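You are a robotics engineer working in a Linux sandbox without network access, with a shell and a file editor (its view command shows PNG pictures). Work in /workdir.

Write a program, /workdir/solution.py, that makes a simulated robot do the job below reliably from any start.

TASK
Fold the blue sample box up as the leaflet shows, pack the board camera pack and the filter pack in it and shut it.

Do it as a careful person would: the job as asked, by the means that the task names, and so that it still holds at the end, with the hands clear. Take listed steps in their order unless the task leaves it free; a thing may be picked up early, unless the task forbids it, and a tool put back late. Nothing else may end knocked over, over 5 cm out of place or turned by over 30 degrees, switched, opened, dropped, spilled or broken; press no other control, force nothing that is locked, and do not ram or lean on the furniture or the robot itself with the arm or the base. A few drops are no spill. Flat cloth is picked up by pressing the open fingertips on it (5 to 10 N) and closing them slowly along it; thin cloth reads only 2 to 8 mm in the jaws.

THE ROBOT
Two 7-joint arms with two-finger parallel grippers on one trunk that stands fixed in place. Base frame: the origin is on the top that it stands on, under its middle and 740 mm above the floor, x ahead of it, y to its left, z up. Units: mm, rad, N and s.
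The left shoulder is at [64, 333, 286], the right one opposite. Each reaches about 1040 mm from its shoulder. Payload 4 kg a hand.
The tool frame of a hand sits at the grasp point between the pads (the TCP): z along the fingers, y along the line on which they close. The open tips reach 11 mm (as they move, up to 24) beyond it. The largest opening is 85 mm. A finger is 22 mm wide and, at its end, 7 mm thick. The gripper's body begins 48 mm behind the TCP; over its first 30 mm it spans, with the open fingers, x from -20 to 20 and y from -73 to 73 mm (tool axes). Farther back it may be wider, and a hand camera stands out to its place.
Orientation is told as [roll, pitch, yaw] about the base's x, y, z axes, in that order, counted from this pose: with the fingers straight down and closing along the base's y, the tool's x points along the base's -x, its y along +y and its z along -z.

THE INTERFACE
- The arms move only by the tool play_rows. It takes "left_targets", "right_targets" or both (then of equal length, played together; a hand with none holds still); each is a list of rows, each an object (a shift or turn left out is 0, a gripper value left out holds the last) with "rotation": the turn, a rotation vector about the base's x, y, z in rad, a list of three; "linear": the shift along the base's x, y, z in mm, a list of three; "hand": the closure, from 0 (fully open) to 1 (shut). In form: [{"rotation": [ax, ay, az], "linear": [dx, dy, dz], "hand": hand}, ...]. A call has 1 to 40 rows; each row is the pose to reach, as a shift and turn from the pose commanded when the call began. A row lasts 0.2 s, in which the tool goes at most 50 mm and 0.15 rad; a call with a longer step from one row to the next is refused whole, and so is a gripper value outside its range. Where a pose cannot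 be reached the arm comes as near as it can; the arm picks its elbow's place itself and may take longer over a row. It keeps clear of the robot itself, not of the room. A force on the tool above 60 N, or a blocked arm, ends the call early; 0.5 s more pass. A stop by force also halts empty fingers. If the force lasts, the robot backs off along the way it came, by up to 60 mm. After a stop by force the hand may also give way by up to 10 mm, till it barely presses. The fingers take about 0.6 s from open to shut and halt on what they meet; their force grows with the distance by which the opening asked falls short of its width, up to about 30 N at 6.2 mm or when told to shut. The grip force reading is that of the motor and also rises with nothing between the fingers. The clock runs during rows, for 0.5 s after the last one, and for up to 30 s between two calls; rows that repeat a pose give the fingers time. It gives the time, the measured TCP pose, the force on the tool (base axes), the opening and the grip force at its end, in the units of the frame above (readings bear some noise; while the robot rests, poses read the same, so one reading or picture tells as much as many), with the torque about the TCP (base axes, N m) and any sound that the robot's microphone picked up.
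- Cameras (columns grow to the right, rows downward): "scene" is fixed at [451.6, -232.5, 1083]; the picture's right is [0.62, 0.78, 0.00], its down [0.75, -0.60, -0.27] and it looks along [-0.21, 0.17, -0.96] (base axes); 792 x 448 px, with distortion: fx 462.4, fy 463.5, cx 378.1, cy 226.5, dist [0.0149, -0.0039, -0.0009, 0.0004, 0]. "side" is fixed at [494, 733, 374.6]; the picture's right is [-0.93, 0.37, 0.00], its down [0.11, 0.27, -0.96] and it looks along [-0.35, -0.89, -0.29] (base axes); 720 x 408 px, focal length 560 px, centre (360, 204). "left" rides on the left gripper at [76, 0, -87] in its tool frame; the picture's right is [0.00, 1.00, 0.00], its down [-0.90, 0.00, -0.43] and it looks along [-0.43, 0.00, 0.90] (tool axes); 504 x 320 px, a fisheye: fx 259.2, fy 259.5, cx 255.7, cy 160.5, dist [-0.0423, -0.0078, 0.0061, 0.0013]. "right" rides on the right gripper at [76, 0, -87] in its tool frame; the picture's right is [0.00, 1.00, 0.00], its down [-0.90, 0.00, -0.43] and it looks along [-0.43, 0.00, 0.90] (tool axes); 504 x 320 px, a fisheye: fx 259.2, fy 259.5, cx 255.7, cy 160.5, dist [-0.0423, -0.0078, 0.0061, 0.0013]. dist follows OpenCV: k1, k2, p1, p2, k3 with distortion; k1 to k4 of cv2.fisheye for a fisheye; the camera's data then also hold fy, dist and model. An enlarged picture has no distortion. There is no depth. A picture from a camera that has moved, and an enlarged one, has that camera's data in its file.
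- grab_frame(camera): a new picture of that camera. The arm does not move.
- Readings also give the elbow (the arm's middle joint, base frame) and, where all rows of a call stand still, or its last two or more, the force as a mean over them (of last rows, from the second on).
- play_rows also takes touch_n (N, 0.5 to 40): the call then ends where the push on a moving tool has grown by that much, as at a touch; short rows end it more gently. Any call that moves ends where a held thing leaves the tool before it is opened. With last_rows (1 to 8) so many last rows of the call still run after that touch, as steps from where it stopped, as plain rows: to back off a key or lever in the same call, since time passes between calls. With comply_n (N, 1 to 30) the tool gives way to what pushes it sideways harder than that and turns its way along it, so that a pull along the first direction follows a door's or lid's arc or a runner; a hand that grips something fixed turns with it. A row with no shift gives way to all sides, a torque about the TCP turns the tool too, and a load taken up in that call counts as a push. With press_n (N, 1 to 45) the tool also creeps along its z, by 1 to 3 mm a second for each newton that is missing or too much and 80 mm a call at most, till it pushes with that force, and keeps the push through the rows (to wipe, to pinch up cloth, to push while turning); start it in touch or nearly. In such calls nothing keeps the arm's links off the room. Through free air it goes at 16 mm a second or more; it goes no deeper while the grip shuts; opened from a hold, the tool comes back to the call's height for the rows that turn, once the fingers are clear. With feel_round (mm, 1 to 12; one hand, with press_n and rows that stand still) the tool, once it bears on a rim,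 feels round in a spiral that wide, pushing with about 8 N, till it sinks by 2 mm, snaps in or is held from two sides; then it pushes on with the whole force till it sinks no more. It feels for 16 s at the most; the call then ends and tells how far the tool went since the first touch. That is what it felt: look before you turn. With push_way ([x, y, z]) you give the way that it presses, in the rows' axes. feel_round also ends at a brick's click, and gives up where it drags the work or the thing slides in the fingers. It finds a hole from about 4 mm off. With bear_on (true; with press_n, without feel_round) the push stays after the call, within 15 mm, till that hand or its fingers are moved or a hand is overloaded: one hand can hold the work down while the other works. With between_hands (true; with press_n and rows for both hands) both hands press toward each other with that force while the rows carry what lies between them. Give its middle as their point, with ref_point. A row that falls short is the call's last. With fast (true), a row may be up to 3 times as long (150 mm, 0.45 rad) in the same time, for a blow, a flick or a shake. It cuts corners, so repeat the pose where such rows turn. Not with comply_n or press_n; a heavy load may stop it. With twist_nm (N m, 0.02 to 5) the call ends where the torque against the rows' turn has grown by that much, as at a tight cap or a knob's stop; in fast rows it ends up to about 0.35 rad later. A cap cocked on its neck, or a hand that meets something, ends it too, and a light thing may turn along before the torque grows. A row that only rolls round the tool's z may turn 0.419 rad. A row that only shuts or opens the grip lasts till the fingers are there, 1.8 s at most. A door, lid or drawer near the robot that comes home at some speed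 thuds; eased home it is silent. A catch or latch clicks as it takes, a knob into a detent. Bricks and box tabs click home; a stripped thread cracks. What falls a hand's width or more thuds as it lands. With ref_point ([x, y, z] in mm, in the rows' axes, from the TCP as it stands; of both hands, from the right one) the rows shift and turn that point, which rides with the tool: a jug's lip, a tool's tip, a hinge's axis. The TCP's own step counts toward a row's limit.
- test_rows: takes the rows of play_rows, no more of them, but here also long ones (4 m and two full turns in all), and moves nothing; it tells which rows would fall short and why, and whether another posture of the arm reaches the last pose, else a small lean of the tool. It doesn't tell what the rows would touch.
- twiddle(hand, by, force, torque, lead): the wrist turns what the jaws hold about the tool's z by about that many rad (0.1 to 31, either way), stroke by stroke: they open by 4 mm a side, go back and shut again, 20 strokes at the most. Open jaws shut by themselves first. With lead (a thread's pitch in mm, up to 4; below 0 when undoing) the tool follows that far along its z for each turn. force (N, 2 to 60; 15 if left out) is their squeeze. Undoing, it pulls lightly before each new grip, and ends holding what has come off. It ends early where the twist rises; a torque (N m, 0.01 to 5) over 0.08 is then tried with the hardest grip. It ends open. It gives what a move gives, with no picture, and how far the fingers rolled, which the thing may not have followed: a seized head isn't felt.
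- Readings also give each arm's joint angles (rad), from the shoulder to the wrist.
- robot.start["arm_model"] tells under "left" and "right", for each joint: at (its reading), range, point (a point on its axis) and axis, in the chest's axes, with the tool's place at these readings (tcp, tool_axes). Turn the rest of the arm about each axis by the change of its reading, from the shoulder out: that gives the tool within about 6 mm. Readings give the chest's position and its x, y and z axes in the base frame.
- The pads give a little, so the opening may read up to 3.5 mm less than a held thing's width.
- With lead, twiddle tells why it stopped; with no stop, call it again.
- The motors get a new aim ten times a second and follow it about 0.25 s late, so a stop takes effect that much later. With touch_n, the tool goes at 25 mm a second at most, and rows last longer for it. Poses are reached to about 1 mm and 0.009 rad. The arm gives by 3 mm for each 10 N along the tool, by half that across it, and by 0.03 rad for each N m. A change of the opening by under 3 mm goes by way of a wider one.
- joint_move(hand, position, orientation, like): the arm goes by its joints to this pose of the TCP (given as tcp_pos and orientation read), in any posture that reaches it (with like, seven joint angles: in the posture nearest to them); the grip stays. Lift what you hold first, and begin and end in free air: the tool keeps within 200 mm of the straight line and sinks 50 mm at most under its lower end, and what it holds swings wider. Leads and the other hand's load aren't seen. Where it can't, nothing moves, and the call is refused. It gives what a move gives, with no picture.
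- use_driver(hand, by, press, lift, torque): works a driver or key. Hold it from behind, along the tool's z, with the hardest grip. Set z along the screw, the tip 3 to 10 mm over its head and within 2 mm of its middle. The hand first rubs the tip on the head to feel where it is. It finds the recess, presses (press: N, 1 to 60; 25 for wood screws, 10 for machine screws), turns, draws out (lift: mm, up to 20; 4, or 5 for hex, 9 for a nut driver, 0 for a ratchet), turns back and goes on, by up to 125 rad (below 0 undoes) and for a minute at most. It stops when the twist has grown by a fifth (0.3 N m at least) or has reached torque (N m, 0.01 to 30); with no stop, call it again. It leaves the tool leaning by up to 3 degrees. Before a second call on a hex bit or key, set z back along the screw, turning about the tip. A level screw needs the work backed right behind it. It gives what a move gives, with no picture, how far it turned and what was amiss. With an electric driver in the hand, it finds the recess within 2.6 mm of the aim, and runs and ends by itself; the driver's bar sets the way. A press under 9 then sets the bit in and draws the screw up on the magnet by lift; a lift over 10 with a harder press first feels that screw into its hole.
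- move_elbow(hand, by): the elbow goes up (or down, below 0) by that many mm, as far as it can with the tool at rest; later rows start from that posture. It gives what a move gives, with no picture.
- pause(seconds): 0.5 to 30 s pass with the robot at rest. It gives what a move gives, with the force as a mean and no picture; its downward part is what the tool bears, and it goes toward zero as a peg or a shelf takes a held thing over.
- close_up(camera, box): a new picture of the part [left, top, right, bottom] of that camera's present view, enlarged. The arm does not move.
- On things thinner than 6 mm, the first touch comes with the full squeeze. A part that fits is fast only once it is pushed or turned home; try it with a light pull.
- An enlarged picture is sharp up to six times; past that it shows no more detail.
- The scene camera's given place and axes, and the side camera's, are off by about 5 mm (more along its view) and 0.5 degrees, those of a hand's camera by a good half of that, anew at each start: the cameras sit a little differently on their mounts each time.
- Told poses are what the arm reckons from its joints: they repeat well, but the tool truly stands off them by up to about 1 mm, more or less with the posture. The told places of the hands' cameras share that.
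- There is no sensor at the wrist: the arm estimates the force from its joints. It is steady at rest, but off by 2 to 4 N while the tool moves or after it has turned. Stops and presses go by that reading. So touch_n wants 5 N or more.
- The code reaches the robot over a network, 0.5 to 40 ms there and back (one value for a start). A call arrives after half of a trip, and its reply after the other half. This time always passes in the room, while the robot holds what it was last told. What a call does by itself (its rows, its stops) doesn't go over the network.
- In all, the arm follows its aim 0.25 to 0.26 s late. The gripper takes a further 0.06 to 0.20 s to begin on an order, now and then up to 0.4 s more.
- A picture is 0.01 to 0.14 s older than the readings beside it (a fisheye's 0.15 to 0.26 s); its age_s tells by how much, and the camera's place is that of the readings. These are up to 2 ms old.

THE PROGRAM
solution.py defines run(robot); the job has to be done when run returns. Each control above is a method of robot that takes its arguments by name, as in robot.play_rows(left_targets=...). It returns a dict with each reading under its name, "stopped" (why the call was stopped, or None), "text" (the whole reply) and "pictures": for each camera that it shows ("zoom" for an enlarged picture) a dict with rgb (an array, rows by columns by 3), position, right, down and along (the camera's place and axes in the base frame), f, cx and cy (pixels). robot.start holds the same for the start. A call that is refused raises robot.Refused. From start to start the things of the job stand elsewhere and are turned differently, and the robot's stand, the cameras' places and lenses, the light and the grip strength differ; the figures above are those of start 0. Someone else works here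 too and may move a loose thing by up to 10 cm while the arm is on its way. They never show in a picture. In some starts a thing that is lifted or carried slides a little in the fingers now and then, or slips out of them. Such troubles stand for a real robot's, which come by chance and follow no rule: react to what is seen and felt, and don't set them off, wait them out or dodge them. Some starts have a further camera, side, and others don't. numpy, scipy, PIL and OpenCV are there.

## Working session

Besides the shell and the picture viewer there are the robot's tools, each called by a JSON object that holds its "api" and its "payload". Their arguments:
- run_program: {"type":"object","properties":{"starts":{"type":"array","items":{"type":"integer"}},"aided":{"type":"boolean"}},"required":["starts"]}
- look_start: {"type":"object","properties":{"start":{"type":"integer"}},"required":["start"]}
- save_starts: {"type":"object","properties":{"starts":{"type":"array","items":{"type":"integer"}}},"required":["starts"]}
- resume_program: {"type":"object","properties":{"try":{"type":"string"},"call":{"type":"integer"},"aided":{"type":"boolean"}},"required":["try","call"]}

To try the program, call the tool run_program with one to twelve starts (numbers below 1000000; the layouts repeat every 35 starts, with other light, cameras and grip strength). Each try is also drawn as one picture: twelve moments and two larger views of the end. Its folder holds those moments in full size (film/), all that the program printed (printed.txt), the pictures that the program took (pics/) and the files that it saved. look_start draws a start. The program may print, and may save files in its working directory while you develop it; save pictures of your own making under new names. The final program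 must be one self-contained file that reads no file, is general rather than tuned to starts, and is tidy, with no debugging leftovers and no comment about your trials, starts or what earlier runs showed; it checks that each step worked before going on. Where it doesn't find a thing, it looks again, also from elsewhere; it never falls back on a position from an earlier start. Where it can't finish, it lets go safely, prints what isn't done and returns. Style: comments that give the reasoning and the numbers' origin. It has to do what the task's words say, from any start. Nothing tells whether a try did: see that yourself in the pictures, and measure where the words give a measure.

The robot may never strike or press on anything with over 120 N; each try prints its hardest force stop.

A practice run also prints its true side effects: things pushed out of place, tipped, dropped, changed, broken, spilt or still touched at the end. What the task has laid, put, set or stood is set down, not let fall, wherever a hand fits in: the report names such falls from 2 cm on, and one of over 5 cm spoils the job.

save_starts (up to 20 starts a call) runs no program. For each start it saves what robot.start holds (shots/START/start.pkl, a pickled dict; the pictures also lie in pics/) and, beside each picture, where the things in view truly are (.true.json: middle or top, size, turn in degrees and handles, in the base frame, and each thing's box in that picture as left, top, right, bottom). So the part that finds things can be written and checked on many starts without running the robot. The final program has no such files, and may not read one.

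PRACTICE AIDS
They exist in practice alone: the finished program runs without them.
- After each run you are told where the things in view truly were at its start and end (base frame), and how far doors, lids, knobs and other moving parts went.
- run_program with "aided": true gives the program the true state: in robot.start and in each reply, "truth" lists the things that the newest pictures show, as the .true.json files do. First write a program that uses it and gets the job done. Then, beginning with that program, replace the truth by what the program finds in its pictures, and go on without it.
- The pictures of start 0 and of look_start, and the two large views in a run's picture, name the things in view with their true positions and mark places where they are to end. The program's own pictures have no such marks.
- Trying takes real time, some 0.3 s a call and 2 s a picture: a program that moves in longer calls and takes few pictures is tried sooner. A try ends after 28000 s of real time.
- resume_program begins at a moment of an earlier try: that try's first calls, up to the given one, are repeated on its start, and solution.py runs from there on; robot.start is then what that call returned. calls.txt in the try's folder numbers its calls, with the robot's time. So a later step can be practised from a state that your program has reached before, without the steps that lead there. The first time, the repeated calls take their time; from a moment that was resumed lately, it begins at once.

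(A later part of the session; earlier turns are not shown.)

{"api": "run_program", "payload": {"starts": [13,15,17,19,29,21,22,24,25,16,18,34], "aided": true}}

```text
start 13: the program ran to its end; ended at 614 s after 302 calls; force stops 0; side effects: sb camera was dropped, not set down; board camera pack was let fall 6 cm into its place; picture: runs/054_start13/film.png
truly, at the start (base frame, mm): blue sample box middle [174.0, -100.0, 2.0], turned 85.0 degrees; board camera pack middle [60.0, -530.0, 10.0], turned -166.0 degrees; blue sample box inside top [170.0, -99.0, 3.0], turned 85.0 degrees; filter pack middle [208.0, 199.0, 9.0], turned 174.0 degrees; blue sample box right front ear middle [266.0, 2.0, 2.0], turned to -0.0 degrees (shut 90.0, open 0.0); blue sample box front wall middle [258.0, -107.0, 2.0], turned to 0.0 degrees (shut 90.0, open 0.0); blue sample box right outer wall middle [184.0, 19.0, 2.0], turned to -0.0 degrees (shut 90.0, open 0.0); blue sample box right wall top middle [187.0, 53.0, 2.0], turned to 0.0 degrees (shut 90.0, open 0.0); blue sample box right inner wall middle [190.0, 86.0, 2.0], turned to 0.0 degrees (shut 90.0, open 0.0); blue sample box left front ear middle [248.0, -215.0, 2.0], turned to -0.0 degrees (shut 90.0, open 0.0); blue sample box right back ear middle [101.0, 16.0, 2.0], turned to 0.0 degrees (shut 90.0, open 0.0); blue sample box left outer wall middle [164.0, -218.0, 2.0], turned to -0.0 degrees (shut 90.0, open 0.0); blue sample box back wall middle [90.0, -92.0, 2.0], turned to -0.0 degrees (shut 90.0, open 0.0); blue sample box left wall top middle [161.0, -252.0, 2.0], turned to 0.0 degrees (shut 90.0, open 0.0); blue sample box left inner wall middle [158.0, -285.0, 2.0], turned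 to 0.0 degrees (shut 90.0, open 0.0); blue sample box left back ear middle [82.0, -201.0, 2.0], turned to 0.0 degrees (shut 90.0, open 0.0)
truly, at the end (base frame, mm): blue sample box middle [250.0, -3.0, 2.0], turned 90.0 degrees; board camera pack middle [257.0, -50.0, 13.0], turned -6.0 degrees; blue sample box inside top [246.0, -3.0, 3.0], turned 90.0 degrees; filter pack middle [247.0, 372.0, 9.0], turned -180.0 degrees; blue sample box left lid wing middle [185.0, -102.0, 115.0], turned to 1.2 degrees (shut 90.0, open 0.0); blue sample box right lid wing middle [186.0, 97.0, 115.0], turned to 1.3 degrees (shut 90.0, open 0.0); blue sample box left wall top middle [249.0, -88.0, 63.0], turned to 80.6 degrees (shut 90.0, open 0.0); blue sample box right wall top middle [250.0, 83.0, 63.0], turned to 80.1 degrees (shut 90.0, open 0.0); blue sample box left front ear middle [279.0, -88.0, 31.0], turned to 89.5 degrees (shut 90.0, open 0.0); blue sample box left outer wall middle [249.0, -91.0, 32.0], turned to 89.6 degrees (shut 90.0, open 0.0); blue sample box right front ear middle [281.0, 82.0, 31.0], turned to 89.5 degrees (shut 90.0, open 0.0); blue sample box right outer wall middle [250.0, 86.0, 32.0], turned to 89.6 degrees (shut 90.0, open 0.0); blue sample box left inner wall middle [249.0, -84.0, 34.0], turned to 98.6 degrees (shut 90.0, open 0.0); blue sample box right inner wall middle [250.0, 79.0, 34.0], turned to 99.2 degrees (shut 90.0, open 0.0); blue sample box left back ear middle [216.0, -88.0, 33.0], turned to 89.4 degrees (shut 90.0, open 0.0); blue sample box right back ear middle [217.0, 83.0, 33.0], turned to 89.4 degrees (shut 90.0, open 0.0)
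truly, parts that move: blue sample box right front ear turns from 90 (shut) to 0 (open) degrees: -0 at the start, -23.8 to 148.3 on the way, 89.5 at the end; blue sample box front wall turns from 90 (shut) to 0 (open) degrees: 0 at the start, -8.5 to 146.9 on the way, 89.9 at the end; blue sample box right outer wall turns from 90 (shut) to 0 (open) degrees: -0 at the start, -0.4 to 90.4 on the way, 89.6 at the end; blue sample box right wall top turns from 90 (shut) to 0 (open) degrees: 0 at the start, -0.1 to 83.2 on the way, 80.1 at the end; blue sample box right inner wall turns from 90 (shut) to 0 (open) degrees: 0 at the start, -0.1 to 109.8 on the way, 99.2 at the end; blue sample box left front ear turns from 90 (shut) to 0 (open) degrees: -0 at the start, -23.8 to 149.5 on the way, 89.5 at the end; blue sample box right back ear turns from 90 (shut) to 0 (open) degrees: 0 at the start, -35.3 to 140.5 on the way, 89.4 at the end; blue sample box left outer wall turns from 90 (shut) to 0 (open) degrees: -0 at the start, -0.7 to 90 on the way, 89.6 at the end

start 15: the program ran to its end; ended at 829 s after 421 calls; force stops 0; side effects: none; picture: runs/054_start15/film.png
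truly, at the start (base frame, mm): blue sample box middle [195.0, -91.0, 2.0], turned 73.0 degrees; board camera pack middle [155.0, -405.0, 10.0], turned 148.0 degrees; blue sample box inside top [191.0, -90.0, 3.0], turned 73.0 degrees; filter pack middle [125.0, 147.0, 9.0], turned -168.0 degrees; blue sample box right front ear middle [306.0, -11.0, 2.0], turned to -0.0 degrees (shut 90.0, open 0.0); blue sample box front wall middle [276.0, -115.0, 2.0], turned to 0.0 degrees (shut 90.0, open 0.0); blue sample box right outer wall middle [230.0, 23.0, 2.0], turned to -0.0 degrees (shut 90.0, open 0.0); blue sample box right wall top middle [239.0, 55.0, 2.0], turned to 0.0 degrees (shut 90.0, open 0.0); blue sample box right inner wall middle [249.0, 87.0, 2.0], turned to 0.0 degrees (shut 90.0, open 0.0); blue sample box right back ear middle [147.0, 37.0, 2.0], turned to 0.0 degrees (shut 90.0, open 0.0); blue sample box left front ear middle [244.0, -219.0, 2.0], turned to -0.0 degrees (shut 90.0, open 0.0); blue sample box back wall middle [114.0, -67.0, 2.0], turned to -0.0 degrees (shut 90.0, open 0.0); blue sample box left outer wall middle [161.0, -205.0, 2.0], turned to -0.0 degrees (shut 90.0, open 0.0); blue sample box left wall top middle [151.0, -237.0, 2.0], turned to 0.0 degrees (shut 90.0, open 0.0); blue sample box right lid wing middle [63.0, 53.0, 2.0], turned to 0.0 degrees (shut 90.0, open 0.0); blue sample box left back ear middle [84.0, -171.0, 2.0], turned to 0.0 degrees (shut 90.0, open 0.0)
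truly, at the end (base frame, mm): blue sample box middle [267.0, 39.0, 2.0], turned 90.0 degrees; board camera pack middle [263.0, 81.0, 13.0], turned -179.0 degrees; blue sample box inside top [263.0, 39.0, 3.0], turned 90.0 degrees; filter pack middle [260.0, 9.0, 12.0], turned -180.0 degrees; blue sample box right wall top middle [267.0, 125.0, 63.0], turned to 81.4 degrees (shut 90.0, open 0.0); blue sample box right front ear middle [298.0, 125.0, 31.0], turned to 89.5 degrees (shut 90.0, open 0.0); blue sample box right outer wall middle [267.0, 128.0, 32.0], turned to 89.6 degrees (shut 90.0, open 0.0); blue sample box right inner wall middle [267.0, 121.0, 34.0], turned to 97.8 degrees (shut 90.0, open 0.0); blue sample box right lid wing middle [266.0, 115.0, 38.0], turned to 93.8 degrees (shut 90.0, open 0.0); blue sample box right back ear middle [238.0, 125.0, 30.0], turned to 89.5 degrees (shut 90.0, open 0.0); blue sample box left wall top middle [267.0, -46.0, 63.0], turned to 82.4 degrees (shut 90.0, open 0.0); blue sample box lid middle [267.0, 39.0, 60.0], turned to 91.3 degrees (shut 90.0, open 0.0); blue sample box left front ear middle [298.0, -46.0, 31.0], turned to 89.5 degrees (shut 90.0, open 0.0); blue sample box front wall middle [322.0, 39.0, 32.0], turned to 89.1 degrees (shut 90.0, open 0.0); blue sample box tuck flap middle [319.0, 39.0, 31.0], turned to 88.3 degrees (shut 90.0, open 0.0); blue sample box left outer wall middle [267.0, -49.0, 32.0], turned to 89.6 degrees (shut 90.0, open 0.0)
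truly, parts that move: blue sample box right front ear turns from 90 (shut) to 0 (open) degrees: -0 at the start, -24.2 to 148.8 on the way, 89.5 at the end; blue sample box front wall turns from 90 (shut) to 0 (open) degrees: 0 at the start, -8.8 to 147 on the way, 89.1 at the end; blue sample box right outer wall turns from 90 (shut) to 0 (open) degrees: -0 at the start, -0.3 to 90.4 on the way, 89.6 at the end; blue sample box right wall top turns from 90 (shut) to 0 (open) degrees: 0 at the start, -0.1 to 91.2 on the way, 81.4 at the end; blue sample box right inner wall turns from 90 (shut) to 0 (open) degrees: 0 at the start, -0.1 to 109.5 on the way, 97.8 at the end; blue sample box right back ear turns from 90 (shut) to 0 (open) degrees: 0 at the start, -38.3 to 143.2 on the way, 89.5 at the end; blue sample box left front ear turns from 90 (shut) to 0 (open) degrees: -0 at the start, -24.2 to 148.4 on the way, 89.5 at the end; blue sample box back wall turns from 90 (shut) to 0 (open) degrees: -0 at the start, -0 to 151 on the way, 86.2 at the end

start 17: the program ran to its end; ended at 729 s after 359 calls; force stops 0; side effects: none; picture: runs/054_start17/film.png
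truly, at the start (base frame, mm): blue sample box middle [149.0, 5.0, 2.0], turned 90.0 degrees; board camera pack middle [224.0, -381.0, 10.0], turned -150.0 degrees; blue sample box inside top [145.0, 5.0, 3.0], turned 90.0 degrees; filter pack middle [228.0, 278.0, 9.0], turned 23.0 degrees; blue sample box right front ear middle [232.0, 113.0, 2.0], turned to -0.0 degrees (shut 90.0, open 0.0); blue sample box left front ear middle [232.0, -104.0, 2.0], turned to -0.0 degrees (shut 90.0, open 0.0); blue sample box front wall middle [233.0, 5.0, 2.0], turned to 0.0 degrees (shut 90.0, open 0.0); blue sample box right wall top middle [149.0, 158.0, 2.0], turned to 0.0 degrees (shut 90.0, open 0.0); blue sample box right inner wall middle [149.0, 191.0, 2.0], turned to 0.0 degrees (shut 90.0, open 0.0); blue sample box right outer wall middle [149.0, 124.0, 2.0], turned to -0.0 degrees (shut 90.0, open 0.0); blue sample box left inner wall middle [149.0, -181.0, 2.0], turned to 0.0 degrees (shut 90.0, open 0.0); blue sample box left wall top middle [149.0, -148.0, 2.0], turned to 0.0 degrees (shut 90.0, open 0.0)
truly, at the end (base frame, mm): blue sample box middle [268.0, 39.0, 2.0], turned 90.0 degrees; board camera pack middle [263.0, 82.0, 13.0], turned 180.0 degrees; blue sample box inside top [264.0, 39.0, 3.0], turned 90.0 degrees; filter pack middle [262.0, 10.0, 12.0], turned 0.0 degrees; blue sample box right wall top middle [268.0, 124.0, 63.0], turned to 84.0 degrees (shut 90.0, open 0.0); blue sample box right front ear middle [299.0, 124.0, 31.0], turned to 89.5 degrees (shut 90.0, open 0.0); blue sample box right outer wall middle [268.0, 128.0, 32.0], turned to 89.6 degrees (shut 90.0, open 0.0); blue sample box right inner wall middle [268.0,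 120.0, 33.0], turned to 95.3 degrees (shut 90.0, open 0.0); blue sample box right lid wing middle [267.0, 114.0, 38.0], turned to 94.0 degrees (shut 90.0, open 0.0); blue sample box right back ear middle [238.0, 124.0, 30.0], turned to 89.5 degrees (shut 90.0, open 0.0); blue sample box left wall top middle [267.0, -46.0, 63.0], turned to 82.0 degrees (shut 90.0, open 0.0); blue sample box lid middle [267.0, 39.0, 60.0], turned to 91.3 degrees (shut 90.0, open 0.0); blue sample box left front ear middle [298.0, -46.0, 31.0], turned to 89.5 degrees (shut 90.0, open 0.0); blue sample box left outer wall middle [267.0, -49.0, 32.0], turned to 89.6 degrees (shut 90.0, open 0.0); blue sample box front wall middle [322.0, 39.0, 32.0], turned to 89.1 degrees (shut 90.0, open 0.0); blue sample box tuck flap middle [319.0, 39.0, 31.0], turned to 88.3 degrees (shut 90.0, open 0.0)
truly, parts that move: blue sample box right front ear turns from 90 (shut) to 0 (open) degrees: -0 at the start, -22.2 to 150 on the way, 89.5 at the end; blue sample box left front ear turns from 90 (shut) to 0 (open) degrees: -0 at the start, -22.2 to 148.2 on the way, 89.5 at the end; blue sample box front wall turns from 90 (shut) to 0 (open) degrees: 0 at the start, -9 to 146.3 on the way, 89.1 at the end; blue sample box right wall top turns from 90 (shut) to 0 (open) degrees: 0 at the start, 0 to 94.9 on the way, 84 at the end; blue sample box right inner wall turns from 90 (shut) to 0 (open) degrees: 0 at the start, -0.1 to 109.7 on the way, 95.3 at the end; blue sample box right outer wall turns from 90 (shut) to 0 (open) degrees: -0 at the start, -0.3 to 90.4 on the way, 89.6 at the end; blue sample box left inner wall turns from 90 (shut) to 0 (open) degrees: 0 at the start, -0.1 to 108.9 on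 the way, 97.3 at the end; blue sample box left wall top turns from 90 (shut) to 0 (open) degrees: 0 at the start, -0.2 to 98.7 on the way, 82 at the end

start 19: the program ran to its end; ended at 780 s after 377 calls; force stops 2, the hardest at 60 N; side effects: none; picture: runs/054_start19/film.png
truly, at the start (base frame, mm): blue sample box middle [156.0, 26.0, 2.0], turned 58.0 degrees; board camera pack middle [193.0, -241.0, 10.0], turned -10.0 degrees; blue sample box inside top [152.0, 28.0, 3.0], turned 58.0 degrees; filter pack middle [154.0, 256.0, 9.0], turned -118.0 degrees; blue sample box right inner wall middle [256.0, 183.0, 2.0], turned to 0.0 degrees (shut 90.0, open 0.0); blue sample box right front ear middle [284.0, 73.0, 2.0], turned to -0.0 degrees (shut 90.0, open 0.0); blue sample box front wall middle [227.0, -20.0, 2.0], turned to 0.0 degrees (shut 90.0, open 0.0); blue sample box right wall top middle [238.0, 154.0, 2.0], turned to 0.0 degrees (shut 90.0, open 0.0); blue sample box left front ear middle [168.0, -111.0, 2.0], turned to -0.0 degrees (shut 90.0, open 0.0); blue sample box right outer wall middle [220.0, 126.0, 2.0], turned to -0.0 degrees (shut 90.0, open 0.0); blue sample box right back ear middle [144.0, 162.0, 2.0], turned to 0.0 degrees (shut 90.0, open 0.0); blue sample box left outer wall middle [92.0, -75.0, 2.0], turned to -0.0 degrees (shut 90.0, open 0.0); blue sample box left wall top middle [74.0, -103.0, 2.0], turned to 0.0 degrees (shut 90.0, open 0.0)
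truly, at the end (base frame, mm): blue sample box middle [265.0, 38.0, 2.0], turned 90.0 degrees; board camera pack middle [261.0, 81.0, 13.0], turned 0.0 degrees; blue sample box inside top [261.0, 38.0, 3.0], turned 90.0 degrees; filter pack middle [258.0, 9.0, 12.0], turned -1.0 degrees; blue sample box right wall top middle [265.0, 123.0, 63.0], turned to 80.1 degrees (shut 90.0, open 0.0); blue sample box right front ear middle [295.0, 123.0, 31.0], turned to 89.5 degrees (shut 90.0, open 0.0); blue sample box right outer wall middle [265.0, 127.0, 32.0], turned to 89.6 degrees (shut 90.0, open 0.0); blue sample box right inner wall middle [265.0, 119.0, 34.0], turned to 99.1 degrees (shut 90.0, open 0.0); blue sample box right lid wing middle [263.0, 114.0, 38.0], turned to 93.7 degrees (shut 90.0, open 0.0); blue sample box right back ear middle [235.0, 123.0, 30.0], turned to 89.5 degrees (shut 90.0, open 0.0); blue sample box left wall top middle [265.0, -47.0, 63.0], turned to 82.7 degrees (shut 90.0, open 0.0); blue sample box lid middle [264.0, 38.0, 60.0], turned to 92.0 degrees (shut 90.0, open 0.0); blue sample box left front ear middle [295.0, -47.0, 31.0], turned to 89.5 degrees (shut 90.0, open 0.0); blue sample box left outer wall middle [265.0, -50.0, 32.0], turned to 89.6 degrees (shut 90.0, open 0.0); blue sample box front wall middle [319.0, 38.0, 32.0], turned to 89.7 degrees (shut 90.0, open 0.0); blue sample box tuck flap middle [316.0, 38.0, 31.0], turned to 87.5 degrees (shut 90.0, open 0.0)
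truly, parts that move: blue sample box right inner wall turns from 90 (shut) to 0 (open) degrees: 0 at the start, 0 to 110.7 on the way, 99.1 at the end; blue sample box right front ear turns from 90 (shut) to 0 (open) degrees: -0 at the start, -20 to 146.9 on the way, 89.5 at the end; blue sample box front wall turns from 90 (shut) to 0 (open) degrees: 0 at the start, -9.6 to 145.5 on the way, 89.7 at the end; blue sample box right wall top turns from 90 (shut) to 0 (open) degrees: 0 at the start, 0 to 92.8 on the way, 80.1 at the end; blue sample box left front ear turns from 90 (shut) to 0 (open) degrees: -0 at the start, -20 to 151 on the way, 89.5 at the end; blue sample box right outer wall turns from 90 (shut) to 0 (open) degrees: -0 at the start, -0.4 to 90.4 on the way, 89.6 at the end; blue sample box right back ear turns from 90 (shut) to 0 (open) degrees: 0 at the start, -39.3 to 143.2 on the way, 89.5 at the end; blue sample box left outer wall turns from 90 (shut) to 0 (open) degrees: -0 at the start, -1.1 to 90.4 on the way, 89.6 at the end

start 29: the program ran to its end; ended at 709 s after 344 calls; force stops 0; side effects: none; picture: runs/054_start29/film.png
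truly, at the start (base frame, mm): blue sample box middle [146.0, 63.0, 2.0], turned 102.0 degrees; board camera pack middle [84.0, -229.0, 10.0], turned 30.0 degrees; blue sample box inside top [142.0, 62.0, 3.0], turned 102.0 degrees; filter pack middle [206.0, 298.0, 9.0], turned -46.0 degrees; blue sample box left front ear middle [250.0, -25.0, 2.0], turned to -0.0 degrees (shut 90.0, open 0.0); blue sample box front wall middle [228.0, 81.0, 2.0], turned to 0.0 degrees (shut 90.0, open 0.0); blue sample box left wall top middle [178.0, -86.0, 2.0], turned to 0.0 degrees (shut 90.0, open 0.0); blue sample box left inner wall middle [185.0, -119.0, 2.0], turned to 0.0 degrees (shut 90.0, open 0.0); blue sample box left outer wall middle [171.0, -53.0, 2.0], turned to -0.0 degrees (shut 90.0, open 0.0); blue sample box right front ear middle [204.0, 187.0, 2.0], turned to -0.0 degrees (shut 90.0, open 0.0); blue sample box left back ear middle [88.0, -60.0, 2.0], turned to 0.0 degrees (shut 90.0, open 0.0)
truly, at the end (base frame, mm): blue sample box middle [268.0, 40.0, 2.0], turned 90.0 degrees; board camera pack middle [263.0, 82.0, 13.0], turned 0.0 degrees; blue sample box inside top [264.0, 40.0, 3.0], turned 90.0 degrees; filter pack middle [262.0, 10.0, 12.0], turned 0.0 degrees; blue sample box right wall top middle [268.0, 125.0, 63.0], turned to 82.0 degrees (shut 90.0, open 0.0); blue sample box right front ear middle [299.0, 125.0, 31.0], turned to 89.5 degrees (shut 90.0, open 0.0); blue sample box right outer wall middle [268.0, 128.0, 32.0], turned to 89.6 degrees (shut 90.0, open 0.0); blue sample box right inner wall middle [268.0, 121.0, 34.0], turned to 97.2 degrees (shut 90.0, open 0.0); blue sample box right lid wing middle [268.0, 115.0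, 38.0], turned to 94.0 degrees (shut 90.0, open 0.0); blue sample box right back ear middle [239.0, 125.0, 30.0], turned to 89.5 degrees (shut 90.0, open 0.0); blue sample box left wall top middle [269.0, -46.0, 63.0], turned to 83.5 degrees (shut 90.0, open 0.0); blue sample box lid middle [268.0, 40.0, 60.0], turned to 91.3 degrees (shut 90.0, open 0.0); blue sample box left front ear middle [299.0, -45.0, 31.0], turned to 89.5 degrees (shut 90.0, open 0.0); blue sample box front wall middle [323.0, 40.0, 32.0], turned to 89.1 degrees (shut 90.0, open 0.0); blue sample box left outer wall middle [269.0, -49.0, 32.0], turned to 89.6 degrees (shut 90.0, open 0.0); blue sample box tuck flap middle [320.0, 40.0, 31.0], turned to 88.3 degrees (shut 90.0, open 0.0)
truly, parts that move: blue sample box left front ear turns from 90 (shut) to 0 (open) degrees: -0 at the start, -20.5 to 148.4 on the way, 89.5 at the end; blue sample box front wall turns from 90 (shut) to 0 (open) degrees: 0 at the start, -8.5 to 145.6 on the way, 89.1 at the end; blue sample box left wall top turns from 90 (shut) to 0 (open) degrees: 0 at the start, -0.2 to 98.7 on the way, 83.5 at the end; blue sample box left inner wall turns from 90 (shut) to 0 (open) degrees: 0 at the start, -0.1 to 109.7 on the way, 95.8 at the end; blue sample box left outer wall turns from 90 (shut) to 0 (open) degrees: -0 at the start, -1 to 90.3 on the way, 89.6 at the end; blue sample box right front ear turns from 90 (shut) to 0 (open) degrees: -0 at the start, -20.5 to 147.4 on the way, 89.5 at the end; blue sample box left back ear turns from 90 (shut) to 0 (open) degrees: 0 at the start, -41.2 to 139.1 on the way, 89.5 at the end; blue sample box right inner wall turns from 90 (shut) to 0 (open) degrees: 0 at the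 start, 0 to 109.5 on the way, 97.2 at the end

start 21: the program ran to its end; ended at 720 s after 350 calls; force stops 0; side effects: none; picture: runs/054_start21/film.png
truly, at the start (base frame, mm): blue sample box middle [216.0, -94.0, 2.0], turned 55.0 degrees; board camera pack middle [265.0, -359.0, 10.0], turned 146.0 degrees; blue sample box inside top [212.0, -92.0, 3.0], turned 55.0 degrees; filter pack middle [102.0, 195.0, 9.0], turned 154.0 degrees; blue sample box right front ear middle [346.0, -53.0, 2.0], turned to -0.0 degrees (shut 90.0, open 0.0); blue sample box right inner wall middle [323.0, 58.0, 2.0], turned to 0.0 degrees (shut 90.0, open 0.0); blue sample box right wall top middle [304.0, 31.0, 2.0], turned to 0.0 degrees (shut 90.0, open 0.0); blue sample box right outer wall middle [284.0, 3.0, 2.0], turned to -0.0 degrees (shut 90.0, open 0.0); blue sample box front wall middle [285.0, -143.0, 2.0], turned to 0.0 degrees (shut 90.0, open 0.0); blue sample box left front ear middle [221.0, -231.0, 2.0], turned to -0.0 degrees (shut 90.0, open 0.0); blue sample box right back ear middle [210.0, 42.0, 2.0], turned to 0.0 degrees (shut 90.0, open 0.0)
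truly, at the end (base frame, mm): blue sample box middle [268.0, 40.0, 2.0], turned 90.0 degrees; board camera pack middle [262.0, 82.0, 13.0], turned 180.0 degrees; blue sample box inside top [264.0, 40.0, 3.0], turned 90.0 degrees; filter pack middle [263.0, 11.0, 12.0], turned -179.0 degrees; blue sample box right wall top middle [268.0, 125.0, 63.0], turned to 81.4 degrees (shut 90.0, open 0.0); blue sample box right front ear middle [299.0, 125.0, 31.0], turned to 89.5 degrees (shut 90.0, open 0.0); blue sample box right outer wall middle [268.0, 128.0, 32.0], turned to 89.6 degrees (shut 90.0, open 0.0); blue sample box right inner wall middle [268.0, 121.0, 34.0], turned to 97.8 degrees (shut 90.0, open 0.0); blue sample box right lid wing middle [267.0, 115.0, 38.0], turned to 93.7 degrees (shut 90.0, open 0.0); blue sample box right back ear middle [239.0, 125.0, 30.0], turned to 89.5 degrees (shut 90.0, open 0.0); blue sample box left wall top middle [269.0, -46.0, 63.0], turned to 81.5 degrees (shut 90.0, open 0.0); blue sample box lid middle [268.0, 40.0, 60.0], turned to 91.1 degrees (shut 90.0, open 0.0); blue sample box left front ear middle [299.0, -45.0, 31.0], turned to 89.5 degrees (shut 90.0, open 0.0); blue sample box left outer wall middle [269.0, -49.0, 32.0], turned to 89.6 degrees (shut 90.0, open 0.0); blue sample box front wall middle [323.0, 40.0, 32.0], turned to 89.1 degrees (shut 90.0, open 0.0); blue sample box tuck flap middle [320.0, 40.0, 31.0], turned to 88.5 degrees (shut 90.0, open 0.0)
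truly, parts that move: blue sample box right front ear turns from 90 (shut) to 0 (open) degrees: -0 at the start, -22.4 to 148.9 on the way, 89.5 at the end; blue sample box right inner wall turns from 90 (shut) to 0 (open) degrees: 0 at the start, -0.1 to 110.5 on the way, 97.8 at the end; blue sample box right wall top turns from 90 (shut) to 0 (open) degrees: 0 at the start, 0 to 88.6 on the way, 81.4 at the end; blue sample box right outer wall turns from 90 (shut) to 0 (open) degrees: -0 at the start, -0.2 to 90.4 on the way, 89.6 at the end; blue sample box front wall turns from 90 (shut) to 0 (open) degrees: 0 at the start, -8.8 to 146.4 on the way, 89.1 at the end; blue sample box left front ear turns from 90 (shut) to 0 (open) degrees: -0 at the start, -22.4 to 148.9 on the way, 89.5 at the end; blue sample box right back ear turns from 90 (shut) to 0 (open) degrees: 0 at the start, -36.2 to 140.4 on the way, 89.5 at the end; blue sample box left inner wall turns from 90 (shut) to 0 (open) degrees: 0 at the start, -0.1 to 109.5 on the way, 97.8 at the end

start 22: the program ran to its end; ended at 735 s after 355 calls; force stops 0; side effects: none; picture: runs/054_start22/film.png
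truly, at the start (base frame, mm): blue sample box middle [196.0, -65.0, 2.0], turned 55.0 degrees; board camera pack middle [236.0, -310.0, 10.0], turned 51.0 degrees; blue sample box inside top [193.0, -63.0, 3.0], turned 55.0 degrees; filter pack middle [239.0, 217.0, 9.0], turned -5.0 degrees; blue sample box right inner wall middle [302.0, 88.0, 2.0], turned to 0.0 degrees (shut 90.0, open 0.0); blue sample box right front ear middle [327.0, -23.0, 2.0], turned to -0.0 degrees (shut 90.0, open 0.0); blue sample box right wall top middle [283.0, 61.0, 2.0], turned to 0.0 degrees (shut 90.0, open 0.0); blue sample box right outer wall middle [264.0, 33.0, 2.0], turned to -0.0 degrees (shut 90.0, open 0.0); blue sample box front wall middle [266.0, -113.0, 2.0], turned to 0.0 degrees (shut 90.0, open 0.0); blue sample box right back ear middle [190.0, 72.0, 2.0], turned to 0.0 degrees (shut 90.0, open 0.0)
truly, at the end (base frame, mm): blue sample box middle [265.0, 39.0, 2.0], turned 90.0 degrees; board camera pack middle [259.0, 81.0, 13.0], turned 5.0 degrees; blue sample box inside top [261.0, 39.0, 3.0], turned 90.0 degrees; filter pack middle [260.0, 11.0, 12.0], turned 0.0 degrees; blue sample box right wall top middle [265.0, 124.0, 63.0], turned to 80.9 degrees (shut 90.0, open 0.0); blue sample box right front ear middle [296.0, 124.0, 31.0], turned to 89.5 degrees (shut 90.0, open 0.0); blue sample box right outer wall middle [265.0, 127.0, 32.0], turned to 89.6 degrees (shut 90.0, open 0.0); blue sample box right inner wall middle [265.0, 120.0, 34.0], turned to 98.4 degrees (shut 90.0, open 0.0); blue sample box right lid wing middle [264.0, 114.0, 38.0], turned to 93.7 degrees (shut 90.0, open 0.0); blue sample box right back ear middle [236.0, 124.0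, 30.0], turned to 89.5 degrees (shut 90.0, open 0.0); blue sample box left wall top middle [265.0, -47.0, 63.0], turned to 82.0 degrees (shut 90.0, open 0.0); blue sample box left front ear middle [296.0, -46.0, 31.0], turned to 89.5 degrees (shut 90.0, open 0.0); blue sample box lid middle [265.0, 39.0, 60.0], turned to 91.3 degrees (shut 90.0, open 0.0); blue sample box left outer wall middle [265.0, -50.0, 32.0], turned to 89.6 degrees (shut 90.0, open 0.0); blue sample box front wall middle [320.0, 39.0, 32.0], turned to 89.1 degrees (shut 90.0, open 0.0); blue sample box tuck flap middle [317.0, 39.0, 31.0], turned to 88.3 degrees (shut 90.0, open 0.0)
truly, parts that move: blue sample box right inner wall turns from 90 (shut) to 0 (open) degrees: 0 at the start, 0 to 109.4 on the way, 98.4 at the end; blue sample box right front ear turns from 90 (shut) to 0 (open) degrees: -0 at the start, -18.6 to 148.9 on the way, 89.5 at the end; blue sample box right wall top turns from 90 (shut) to 0 (open) degrees: 0 at the start, 0 to 93.3 on the way, 80.9 at the end; blue sample box right outer wall turns from 90 (shut) to 0 (open) degrees: -0 at the start, -0.4 to 90.4 on the way, 89.6 at the end; blue sample box front wall turns from 90 (shut) to 0 (open) degrees: 0 at the start, -8.3 to 144.9 on the way, 89.1 at the end; blue sample box right back ear turns from 90 (shut) to 0 (open) degrees: 0 at the start, -41.9 to 141.9 on the way, 89.5 at the end; blue sample box left front ear turns from 90 (shut) to 0 (open) degrees: -0 at the start, -18.6 to 148.2 on the way, 89.5 at the end; blue sample box left inner wall turns from 90 (shut) to 0 (open) degrees: 0 at the start, -0.1 to 109.1 on the way, 97.2 at the end

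start 24: the program ran to its end; ended at 758 s after 374 calls; force stops 0; side effects: none; picture: runs/054_start24/film.png
truly, at the start (base frame, mm): blue sample box middle [195.0, -58.0, 2.0], turned 121.0 degrees; board camera pack middle [230.0, -406.0, 10.0], turned -59.0 degrees; blue sample box inside top [191.0, -61.0, 3.0], turned 121.0 degrees; filter pack middle [184.0, 201.0, 9.0], turned -26.0 degrees; blue sample box left front ear middle [322.0, -108.0, 2.0], turned to -0.0 degrees (shut 90.0, open 0.0); blue sample box front wall middle [267.0, -15.0, 2.0], turned to 0.0 degrees (shut 90.0, open 0.0); blue sample box left inner wall middle [291.0, -217.0, 2.0], turned to 0.0 degrees (shut 90.0, open 0.0); blue sample box left wall top middle [274.0, -189.0, 2.0], turned to 0.0 degrees (shut 90.0, open 0.0); blue sample box right front ear middle [209.0, 78.0, 2.0], turned to -0.0 degrees (shut 90.0, open 0.0)
truly, at the end (base frame, mm): blue sample box middle [266.0, 39.0, 2.0], turned 90.0 degrees; board camera pack middle [261.0, 82.0, 13.0], turned 1.0 degrees; blue sample box inside top [262.0, 39.0, 3.0], turned 90.0 degrees; filter pack middle [261.0, 9.0, 12.0], turned 0.0 degrees; blue sample box right wall top middle [266.0, 125.0, 63.0], turned to 81.6 degrees (shut 90.0, open 0.0); blue sample box right front ear middle [297.0, 124.0, 31.0], turned to 89.5 degrees (shut 90.0, open 0.0); blue sample box right outer wall middle [266.0, 128.0, 32.0], turned to 89.6 degrees (shut 90.0, open 0.0); blue sample box right inner wall middle [266.0, 121.0, 34.0], turned to 97.6 degrees (shut 90.0, open 0.0); blue sample box right lid wing middle [266.0, 115.0, 38.0], turned to 93.8 degrees (shut 90.0, open 0.0); blue sample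 box right back ear middle [237.0, 124.0, 30.0], turned to 89.5 degrees (shut 90.0, open 0.0); blue sample box left wall top middle [266.0, -46.0, 63.0], turned to 82.6 degrees (shut 90.0, open 0.0); blue sample box lid middle [266.0, 39.0, 60.0], turned to 91.2 degrees (shut 90.0, open 0.0); blue sample box left front ear middle [297.0, -46.0, 31.0], turned to 89.5 degrees (shut 90.0, open 0.0); blue sample box left outer wall middle [266.0, -49.0, 32.0], turned to 89.6 degrees (shut 90.0, open 0.0); blue sample box front wall middle [321.0, 39.0, 32.0], turned to 89.1 degrees (shut 90.0, open 0.0); blue sample box tuck flap middle [318.0, 39.0, 31.0], turned to 88.4 degrees (shut 90.0, open 0.0)
truly, parts that move: blue sample box left front ear turns from 90 (shut) to 0 (open) degrees: -0 at the start, -23.3 to 149.5 on the way, 89.5 at the end; blue sample box front wall turns from 90 (shut) to 0 (open) degrees: 0 at the start, -8.8 to 146.7 on the way, 89.1 at the end; blue sample box left inner wall turns from 90 (shut) to 0 (open) degrees: 0 at the start, 0 to 108.9 on the way, 96.7 at the end; blue sample box left wall top turns from 90 (shut) to 0 (open) degrees: 0 at the start, -0.3 to 97 on the way, 82.6 at the end; blue sample box right front ear turns from 90 (shut) to 0 (open) degrees: -0 at the start, -23.3 to 148.6 on the way, 89.5 at the end; blue sample box left outer wall turns from 90 (shut) to 0 (open) degrees: -0 at the start, -1.2 to 90.3 on the way, 89.6 at the end; blue sample box left back ear turns from 90 (shut) to 0 (open) degrees: 0 at the start, -39.3 to 143.5 on the way, 89.5 at the end; blue sample box left lid wing turns from 90 (shut) to 0 (open) degrees: 0 at the start, 0 to 162.9 on the way, 97.1 at the end

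start 25: the program ran to its end; ended at 838 s after 414 calls; force stops 0; side effects: none; picture: runs/054_start25/film.png
truly, at the start (base frame, mm): blue sample box middle [193.0, -131.0, 2.0], turned 123.0 degrees; board camera pack middle [193.0, -599.0, 10.0], turned -147.0 degrees; blue sample box inside top [190.0, -134.0, 3.0], turned 123.0 degrees; filter pack middle [289.0, 92.0, 9.0], turned -152.0 degrees; blue sample box left front ear middle [322.0, -178.0, 2.0], turned to -0.0 degrees (shut 90.0, open 0.0); blue sample box front wall middle [264.0, -86.0, 2.0], turned to 0.0 degrees (shut 90.0, open 0.0)
truly, at the end (base frame, mm): blue sample box middle [267.0, 40.0, 2.0], turned 91.0 degrees; board camera pack middle [259.0, 82.0, 13.0], turned 1.0 degrees; blue sample box inside top [263.0, 40.0, 3.0], turned 91.0 degrees; filter pack middle [263.0, 8.0, 12.0], turned 1.0 degrees; blue sample box right wall top middle [266.0, 125.0, 63.0], turned to 81.5 degrees (shut 90.0, open 0.0); blue sample box right front ear middle [297.0, 125.0, 31.0], turned to 89.5 degrees (shut 90.0, open 0.0); blue sample box right outer wall middle [266.0, 129.0, 32.0], turned to 89.6 degrees (shut 90.0, open 0.0); blue sample box right inner wall middle [266.0, 121.0, 34.0], turned to 97.8 degrees (shut 90.0, open 0.0); blue sample box right lid wing middle [265.0, 116.0, 38.0], turned to 92.8 degrees (shut 90.0, open 0.0); blue sample box right back ear middle [237.0, 125.0, 30.0], turned to 89.5 degrees (shut 90.0, open 0.0); blue sample box left wall top middle [268.0, -45.0, 63.0], turned to 82.1 degrees (shut 90.0, open 0.0); blue sample box lid middle [267.0, 40.0, 60.0], turned to 91.3 degrees (shut 90.0, open 0.0); blue sample box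 left front ear middle [299.0, -45.0, 31.0], turned to 89.5 degrees (shut 90.0, open 0.0); blue sample box front wall middle [322.0, 41.0, 32.0], turned to 89.1 degrees (shut 90.0, open 0.0); blue sample box tuck flap middle [318.0, 41.0, 31.0], turned to 88.3 degrees (shut 90.0, open 0.0); blue sample box left outer wall middle [268.0, -48.0, 32.0], turned to 89.6 degrees (shut 90.0, open 0.0)
truly, parts that move: blue sample box left front ear turns from 90 (shut) to 0 (open) degrees: -0 at the start, -19.6 to 149.9 on the way, 89.5 at the end; blue sample box front wall turns from 90 (shut) to 0 (open) degrees: 0 at the start, -8.4 to 145.3 on the way, 89.1 at the end; blue sample box left inner wall turns from 90 (shut) to 0 (open) degrees: 0 at the start, -0.1 to 109.1 on the way, 97.2 at the end; blue sample box left wall top turns from 90 (shut) to 0 (open) degrees: 0 at the start, -0.2 to 98.6 on the way, 82.1 at the end; blue sample box left outer wall turns from 90 (shut) to 0 (open) degrees: -0 at the start, -1 to 90.2 on the way, 89.6 at the end; blue sample box left back ear turns from 90 (shut) to 0 (open) degrees: 0 at the start, -42.7 to 140.2 on the way, 89.5 at the end; blue sample box left lid wing turns from 90 (shut) to 0 (open) degrees: 0 at the start, -0.2 to 159.4 on the way, 93.7 at the end; blue sample box back wall turns from 90 (shut) to 0 (open) degrees: -0 at the start, -0 to 152.1 on the way, 86.5 at the end

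start 16: the program ran to its end; ended at 789 s after 385 calls; force stops 0; side effects: none; picture: runs/054_start16/film.png
truly, at the start (base frame, mm): blue sample box middle [230.0, -105.0, 2.0], turned 110.0 degrees; board camera pack middle [189.0, -387.0, 10.0], turned 2.0 degrees; blue sample box inside top [226.0, -107.0, 3.0], turned 110.0 degrees; filter pack middle [230.0, 314.0, 9.0], turned -150.0 degrees; blue sample box right front ear middle [270.0, 25.0, 2.0], turned to -0.0 degrees (shut 90.0, open 0.0); blue sample box front wall middle [309.0, -76.0, 2.0], turned to 0.0 degrees (shut 90.0, open 0.0); blue sample box left inner wall middle [295.0, -280.0, 2.0], turned to 0.0 degrees (shut 90.0, open 0.0); blue sample box left wall top middle [283.0, -249.0, 2.0], turned to 0.0 degrees (shut 90.0, open 0.0); blue sample box left front ear middle [346.0, -178.0, 2.0], turned to -0.0 degrees (shut 90.0, open 0.0); blue sample box right outer wall middle [189.0, 6.0, 2.0], turned to -0.0 degrees (shut 90.0, open 0.0); blue sample box left outer wall middle [272.0, -217.0, 2.0], turned to -0.0 degrees (shut 90.0, open 0.0); blue sample box right wall top middle [177.0, 38.0, 2.0], turned to 0.0 degrees (shut 90.0, open 0.0); blue sample box right inner wall middle [165.0, 69.0, 2.0], turned to 0.0 degrees (shut 90.0, open 0.0); blue sample box left back ear middle [190.0, -236.0, 2.0], turned to 0.0 degrees (shut 90.0, open 0.0); blue sample box right back ear middle [114.0, -33.0, 2.0], turned to 0.0 degrees (shut 90.0, open 0.0)
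truly, at the end (base frame, mm): blue sample box middle [266.0, 38.0, 2.0], turned 90.0 degrees; board camera pack middle [260.0, 80.0, 13.0], turned 2.0 degrees; blue sample box inside top [262.0, 38.0, 3.0], turned 90.0 degrees; filter pack middle [261.0, 10.0, 12.0], turned -179.0 degrees; blue sample box right wall top middle [266.0, 123.0, 63.0], turned to 77.5 degrees (shut 90.0, open 0.0); blue sample box right front ear middle [296.0, 123.0, 31.0], turned to 89.5 degrees (shut 90.0, open 0.0); blue sample box right outer wall middle [265.0, 127.0, 32.0], turned to 89.7 degrees (shut 90.0, open 0.0); blue sample box right inner wall middle [266.0, 120.0, 34.0], turned to 101.7 degrees (shut 90.0, open 0.0); blue sample box right lid wing middle [265.0, 114.0, 38.0], turned to 92.0 degrees (shut 90.0, open 0.0); blue sample box right back ear middle [236.0, 123.0, 30.0], turned to 89.5 degrees (shut 90.0, open 0.0); blue sample box left wall top middle [266.0, -47.0, 63.0], turned to 80.8 degrees (shut 90.0, open 0.0); blue sample box left front ear middle [297.0, -47.0, 31.0], turned to 89.5 degrees (shut 90.0, open 0.0); blue sample box lid middle [265.0, 38.0, 60.0], turned to 91.3 degrees (shut 90.0, open 0.0); blue sample box left outer wall middle [266.0, -50.0, 32.0], turned to 89.6 degrees (shut 90.0, open 0.0); blue sample box front wall middle [320.0, 38.0, 32.0], turned to 89.1 degrees (shut 90.0, open 0.0); blue sample box tuck flap middle [317.0, 38.0, 31.0], turned to 88.3 degrees (shut 90.0, open 0.0)
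truly, parts that move: blue sample box right front ear turns from 90 (shut) to 0 (open) degrees: -0 at the start, -22.2 to 149.4 on the way, 89.5 at the end; blue sample box front wall turns from 90 (shut) to 0 (open) degrees: 0 at the start, -8.7 to 146.3 on the way, 89.1 at the end; blue sample box left inner wall turns from 90 (shut) to 0 (open) degrees: 0 at the start, 0 to 109.3 on the way, 98.4 at the end; blue sample box left wall top turns from 90 (shut) to 0 (open) degrees: 0 at the start, -0.3 to 91.5 on the way, 80.8 at the end; blue sample box left front ear turns from 90 (shut) to 0 (open) degrees: -0 at the start, -22.2 to 148 on the way, 89.5 at the end; blue sample box right outer wall turns from 90 (shut) to 0 (open) degrees: -0 at the start, -0.4 to 90.4 on the way, 89.7 at the end; blue sample box left outer wall turns from 90 (shut) to 0 (open) degrees: -0 at the start, -1 to 90.3 on the way, 89.6 at the end; blue sample box right wall top turns from 90 (shut) to 0 (open) degrees: 0 at the start, -0.1 to 80.6 on the way, 77.5 at the end

start 18: the program ran to its end; ended at 755 s after 361 calls; force stops 0; side effects: none; picture: runs/054_start18/film.png
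truly, at the start (base frame, mm): blue sample box middle [238.0, 76.0, 2.0], turned 89.0 degrees; board camera pack middle [183.0, -192.0, 10.0], turned 65.0 degrees; blue sample box inside top [234.0, 76.0, 3.0], turned 89.0 degrees; filter pack middle [275.0, 378.0, 9.0], turned -26.0 degrees; blue sample box left front ear middle [319.0, -34.0, 2.0], turned to -0.0 degrees (shut 90.0, open 0.0); blue sample box front wall middle [322.0, 74.0, 2.0], turned to 0.0 degrees (shut 90.0, open 0.0); blue sample box right inner wall middle [241.0, 262.0, 2.0], turned to 0.0 degrees (shut 90.0, open 0.0); blue sample box right front ear middle [323.0, 183.0, 2.0], turned to -0.0 degrees (shut 90.0, open 0.0); blue sample box left outer wall middle [236.0, -43.0, 2.0], turned to -0.0 degrees (shut 90.0, open 0.0); blue sample box right wall top middle [241.0, 229.0, 2.0], turned to 0.0 degrees (shut 90.0, open 0.0); blue sample box left wall top middle [236.0, -77.0, 2.0], turned to 0.0 degrees (shut 90.0, open 0.0); blue sample box left inner wall middle [235.0, -110.0, 2.0], turned to 0.0 degrees (shut 90.0, open 0.0); blue sample box right outer wall middle [240.0, 195.0, 2.0], turned to -0.0 degrees (shut 90.0, open 0.0); blue sample box left back ear middle [153.0, -31.0, 2.0], turned to 0.0 degrees (shut 90.0, open 0.0); blue sample box back wall middle [153.0, 77.0, 2.0], turned to -0.0 degrees (shut 90.0, open 0.0); blue sample box right back ear middle [157.0, 186.0, 2.0], turned to 0.0 degrees (shut 90.0, open 0.0)
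truly, at the end (base frame, mm): blue sample box middle [267.0, 40.0, 2.0], turned 90.0 degrees; board camera pack middle [262.0, 80.0, 13.0], turned 3.0 degrees; blue sample box inside top [263.0, 40.0, 3.0], turned 90.0 degrees; filter pack middle [262.0, 9.0, 12.0], turned 1.0 degrees; blue sample box right wall top middle [267.0, 125.0, 63.0], turned to 76.7 degrees (shut 90.0, open 0.0); blue sample box right front ear middle [298.0, 125.0, 31.0], turned to 89.5 degrees (shut 90.0, open 0.0); blue sample box right outer wall middle [267.0, 128.0, 32.0], turned to 89.7 degrees (shut 90.0, open 0.0); blue sample box right inner wall middle [267.0, 121.0, 34.0], turned to 102.4 degrees (shut 90.0, open 0.0); blue sample box right lid wing middle [266.0, 116.0, 38.0], turned to 91.0 degrees (shut 90.0, open 0.0); blue sample box right back ear middle [238.0, 125.0, 30.0], turned to 89.5 degrees (shut 90.0, open 0.0); blue sample box left wall top middle [267.0, -46.0, 63.0], turned to 80.8 degrees (shut 90.0, open 0.0); blue sample box lid middle [267.0, 40.0, 60.0], turned to 91.3 degrees (shut 90.0, open 0.0); blue sample box left front ear middle [298.0, -46.0, 31.0], turned to 89.5 degrees (shut 90.0, open 0.0); blue sample box front wall middle [322.0, 40.0, 32.0], turned to 89.1 degrees (shut 90.0, open 0.0); blue sample box tuck flap middle [319.0, 40.0, 31.0], turned to 88.3 degrees (shut 90.0, open 0.0); blue sample box left outer wall middle [267.0, -49.0, 32.0], turned to 89.6 degrees (shut 90.0, open 0.0)
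truly, parts that move: blue sample box left front ear turns from 90 (shut) to 0 (open) degrees: -0 at the start, -19.9 to 147.5 on the way, 89.5 at the end; blue sample box front wall turns from 90 (shut) to 0 (open) degrees: 0 at the start, -9.2 to 145.4 on the way, 89.1 at the end; blue sample box right inner wall turns from 90 (shut) to 0 (open) degrees: 0 at the start, 0 to 111 on the way, 102.4 at the end; blue sample box right front ear turns from 90 (shut) to 0 (open) degrees: -0 at the start, -19.9 to 149.8 on the way, 89.5 at the end; blue sample box left outer wall turns from 90 (shut) to 0 (open) degrees: -0 at the start, -0.7 to 90.3 on the way, 89.6 at the end; blue sample box right wall top turns from 90 (shut) to 0 (open) degrees: 0 at the start, 0 to 80.3 on the way, 76.7 at the end; blue sample box left wall top turns from 90 (shut) to 0 (open) degrees: 0 at the start, -0.2 to 91.6 on the way, 80.8 at the end; blue sample box left inner wall turns from 90 (shut) to 0 (open) degrees: 0 at the start, 0 to 109.4 on the way, 98.4 at the end

start 34: the program ran to its end; ended at 821 s after 408 calls; force stops 0; side effects: none; picture: runs/054_start34/film.png
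truly, at the start (base frame, mm): blue sample box middle [237.0, 78.0, 2.0], turned 67.0 degrees; board camera pack middle [123.0, -179.0, 10.0], turned -83.0 degrees; blue sample box inside top [233.0, 80.0, 3.0], turned 67.0 degrees; filter pack middle [180.0, 387.0, 9.0], turned -147.0 degrees; blue sample box front wall middle [314.0, 45.0, 2.0], turned to 0.0 degrees (shut 90.0, open 0.0); blue sample box right front ear middle [356.0, 145.0, 2.0], turned to -0.0 degrees (shut 90.0, open 0.0); blue sample box left front ear middle [270.0, -54.0, 2.0], turned to -0.0 degrees (shut 90.0, open 0.0); blue sample box right outer wall middle [284.0, 188.0, 2.0], turned to -0.0 degrees (shut 90.0, open 0.0); blue sample box right wall top middle [298.0, 219.0, 2.0], turned to 0.0 degrees (shut 90.0, open 0.0); blue sample box left outer wall middle [190.0, -31.0, 2.0], turned to -0.0 degrees (shut 90.0, open 0.0); blue sample box right inner wall middle [311.0, 249.0, 2.0], turned to 0.0 degrees (shut 90.0, open 0.0); blue sample box left wall top middle [176.0, -62.0, 2.0], turned to 0.0 degrees (shut 90.0, open 0.0); blue sample box back wall middle [159.0, 112.0, 2.0], turned to -0.0 degrees (shut 90.0, open 0.0); blue sample box right back ear middle [204.0, 211.0, 2.0], turned to 0.0 degrees (shut 90.0, open 0.0); blue sample box left inner wall middle [163.0, -92.0, 2.0], turned to 0.0 degrees (shut 90.0, open 0.0); blue sample box left back ear middle [117.0, 12.0, 2.0], turned to 0.0 degrees (shut 90.0, open 0.0)
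truly, at the end (base frame, mm): blue sample box middle [267.0, 40.0, 2.0], turned 90.0 degrees; board camera pack middle [260.0, 82.0, 13.0], turned -177.0 degrees; blue sample box inside top [263.0, 40.0, 3.0], turned 90.0 degrees; filter pack middle [261.0, 9.0, 12.0], turned 180.0 degrees; blue sample box right wall top middle [266.0, 125.0, 63.0], turned to 81.7 degrees (shut 90.0, open 0.0); blue sample box right front ear middle [297.0, 125.0, 31.0], turned to 89.5 degrees (shut 90.0, open 0.0); blue sample box right outer wall middle [266.0, 128.0, 32.0], turned to 89.6 degrees (shut 90.0, open 0.0); blue sample box right inner wall middle [266.0, 121.0, 34.0], turned to 97.6 degrees (shut 90.0, open 0.0); blue sample box right lid wing middle [266.0, 116.0, 38.0], turned to 92.5 degrees (shut 90.0, open 0.0); blue sample box right back ear middle [237.0, 125.0, 30.0], turned to 89.5 degrees (shut 90.0, open 0.0); blue sample box left wall top middle [267.0, -46.0, 63.0], turned to 84.7 degrees (shut 90.0, open 0.0); blue sample box lid middle [266.0, 40.0, 60.0], turned to 91.3 degrees (shut 90.0, open 0.0); blue sample box left front ear middle [297.0, -45.0, 31.0], turned to 89.5 degrees (shut 90.0, open 0.0); blue sample box front wall middle [321.0, 40.0, 32.0], turned to 89.1 degrees (shut 90.0, open 0.0); blue sample box left outer wall middle [267.0, -49.0, 32.0], turned to 89.6 degrees (shut 90.0, open 0.0); blue sample box tuck flap middle [318.0, 40.0, 31.0], turned to 88.3 degrees (shut 90.0, open 0.0)
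truly, parts that move: blue sample box front wall turns from 90 (shut) to 0 (open) degrees: 0 at the start, -8.8 to 146.2 on the way, 89.1 at the end; blue sample box right front ear turns from 90 (shut) to 0 (open) degrees: -0 at the start, -21.9 to 147.6 on the way, 89.5 at the end; blue sample box left front ear turns from 90 (shut) to 0 (open) degrees: -0 at the start, -21.9 to 149.1 on the way, 89.5 at the end; blue sample box right outer wall turns from 90 (shut) to 0 (open) degrees: -0 at the start, -0.4 to 90.4 on the way, 89.6 at the end; blue sample box right wall top turns from 90 (shut) to 0 (open) degrees: 0 at the start, 0 to 94 on the way, 81.7 at the end; blue sample box left outer wall turns from 90 (shut) to 0 (open) degrees: -0 at the start, -0.8 to 90.4 on the way, 89.6 at the end; blue sample box right inner wall turns from 90 (shut) to 0 (open) degrees: 0 at the start, -0.1 to 108.1 on the way, 97.6 at the end; blue sample box left wall top turns from 90 (shut) to 0 (open) degrees: 0 at the start, -0.2 to 98.8 on the way, 84.7 at the end
```

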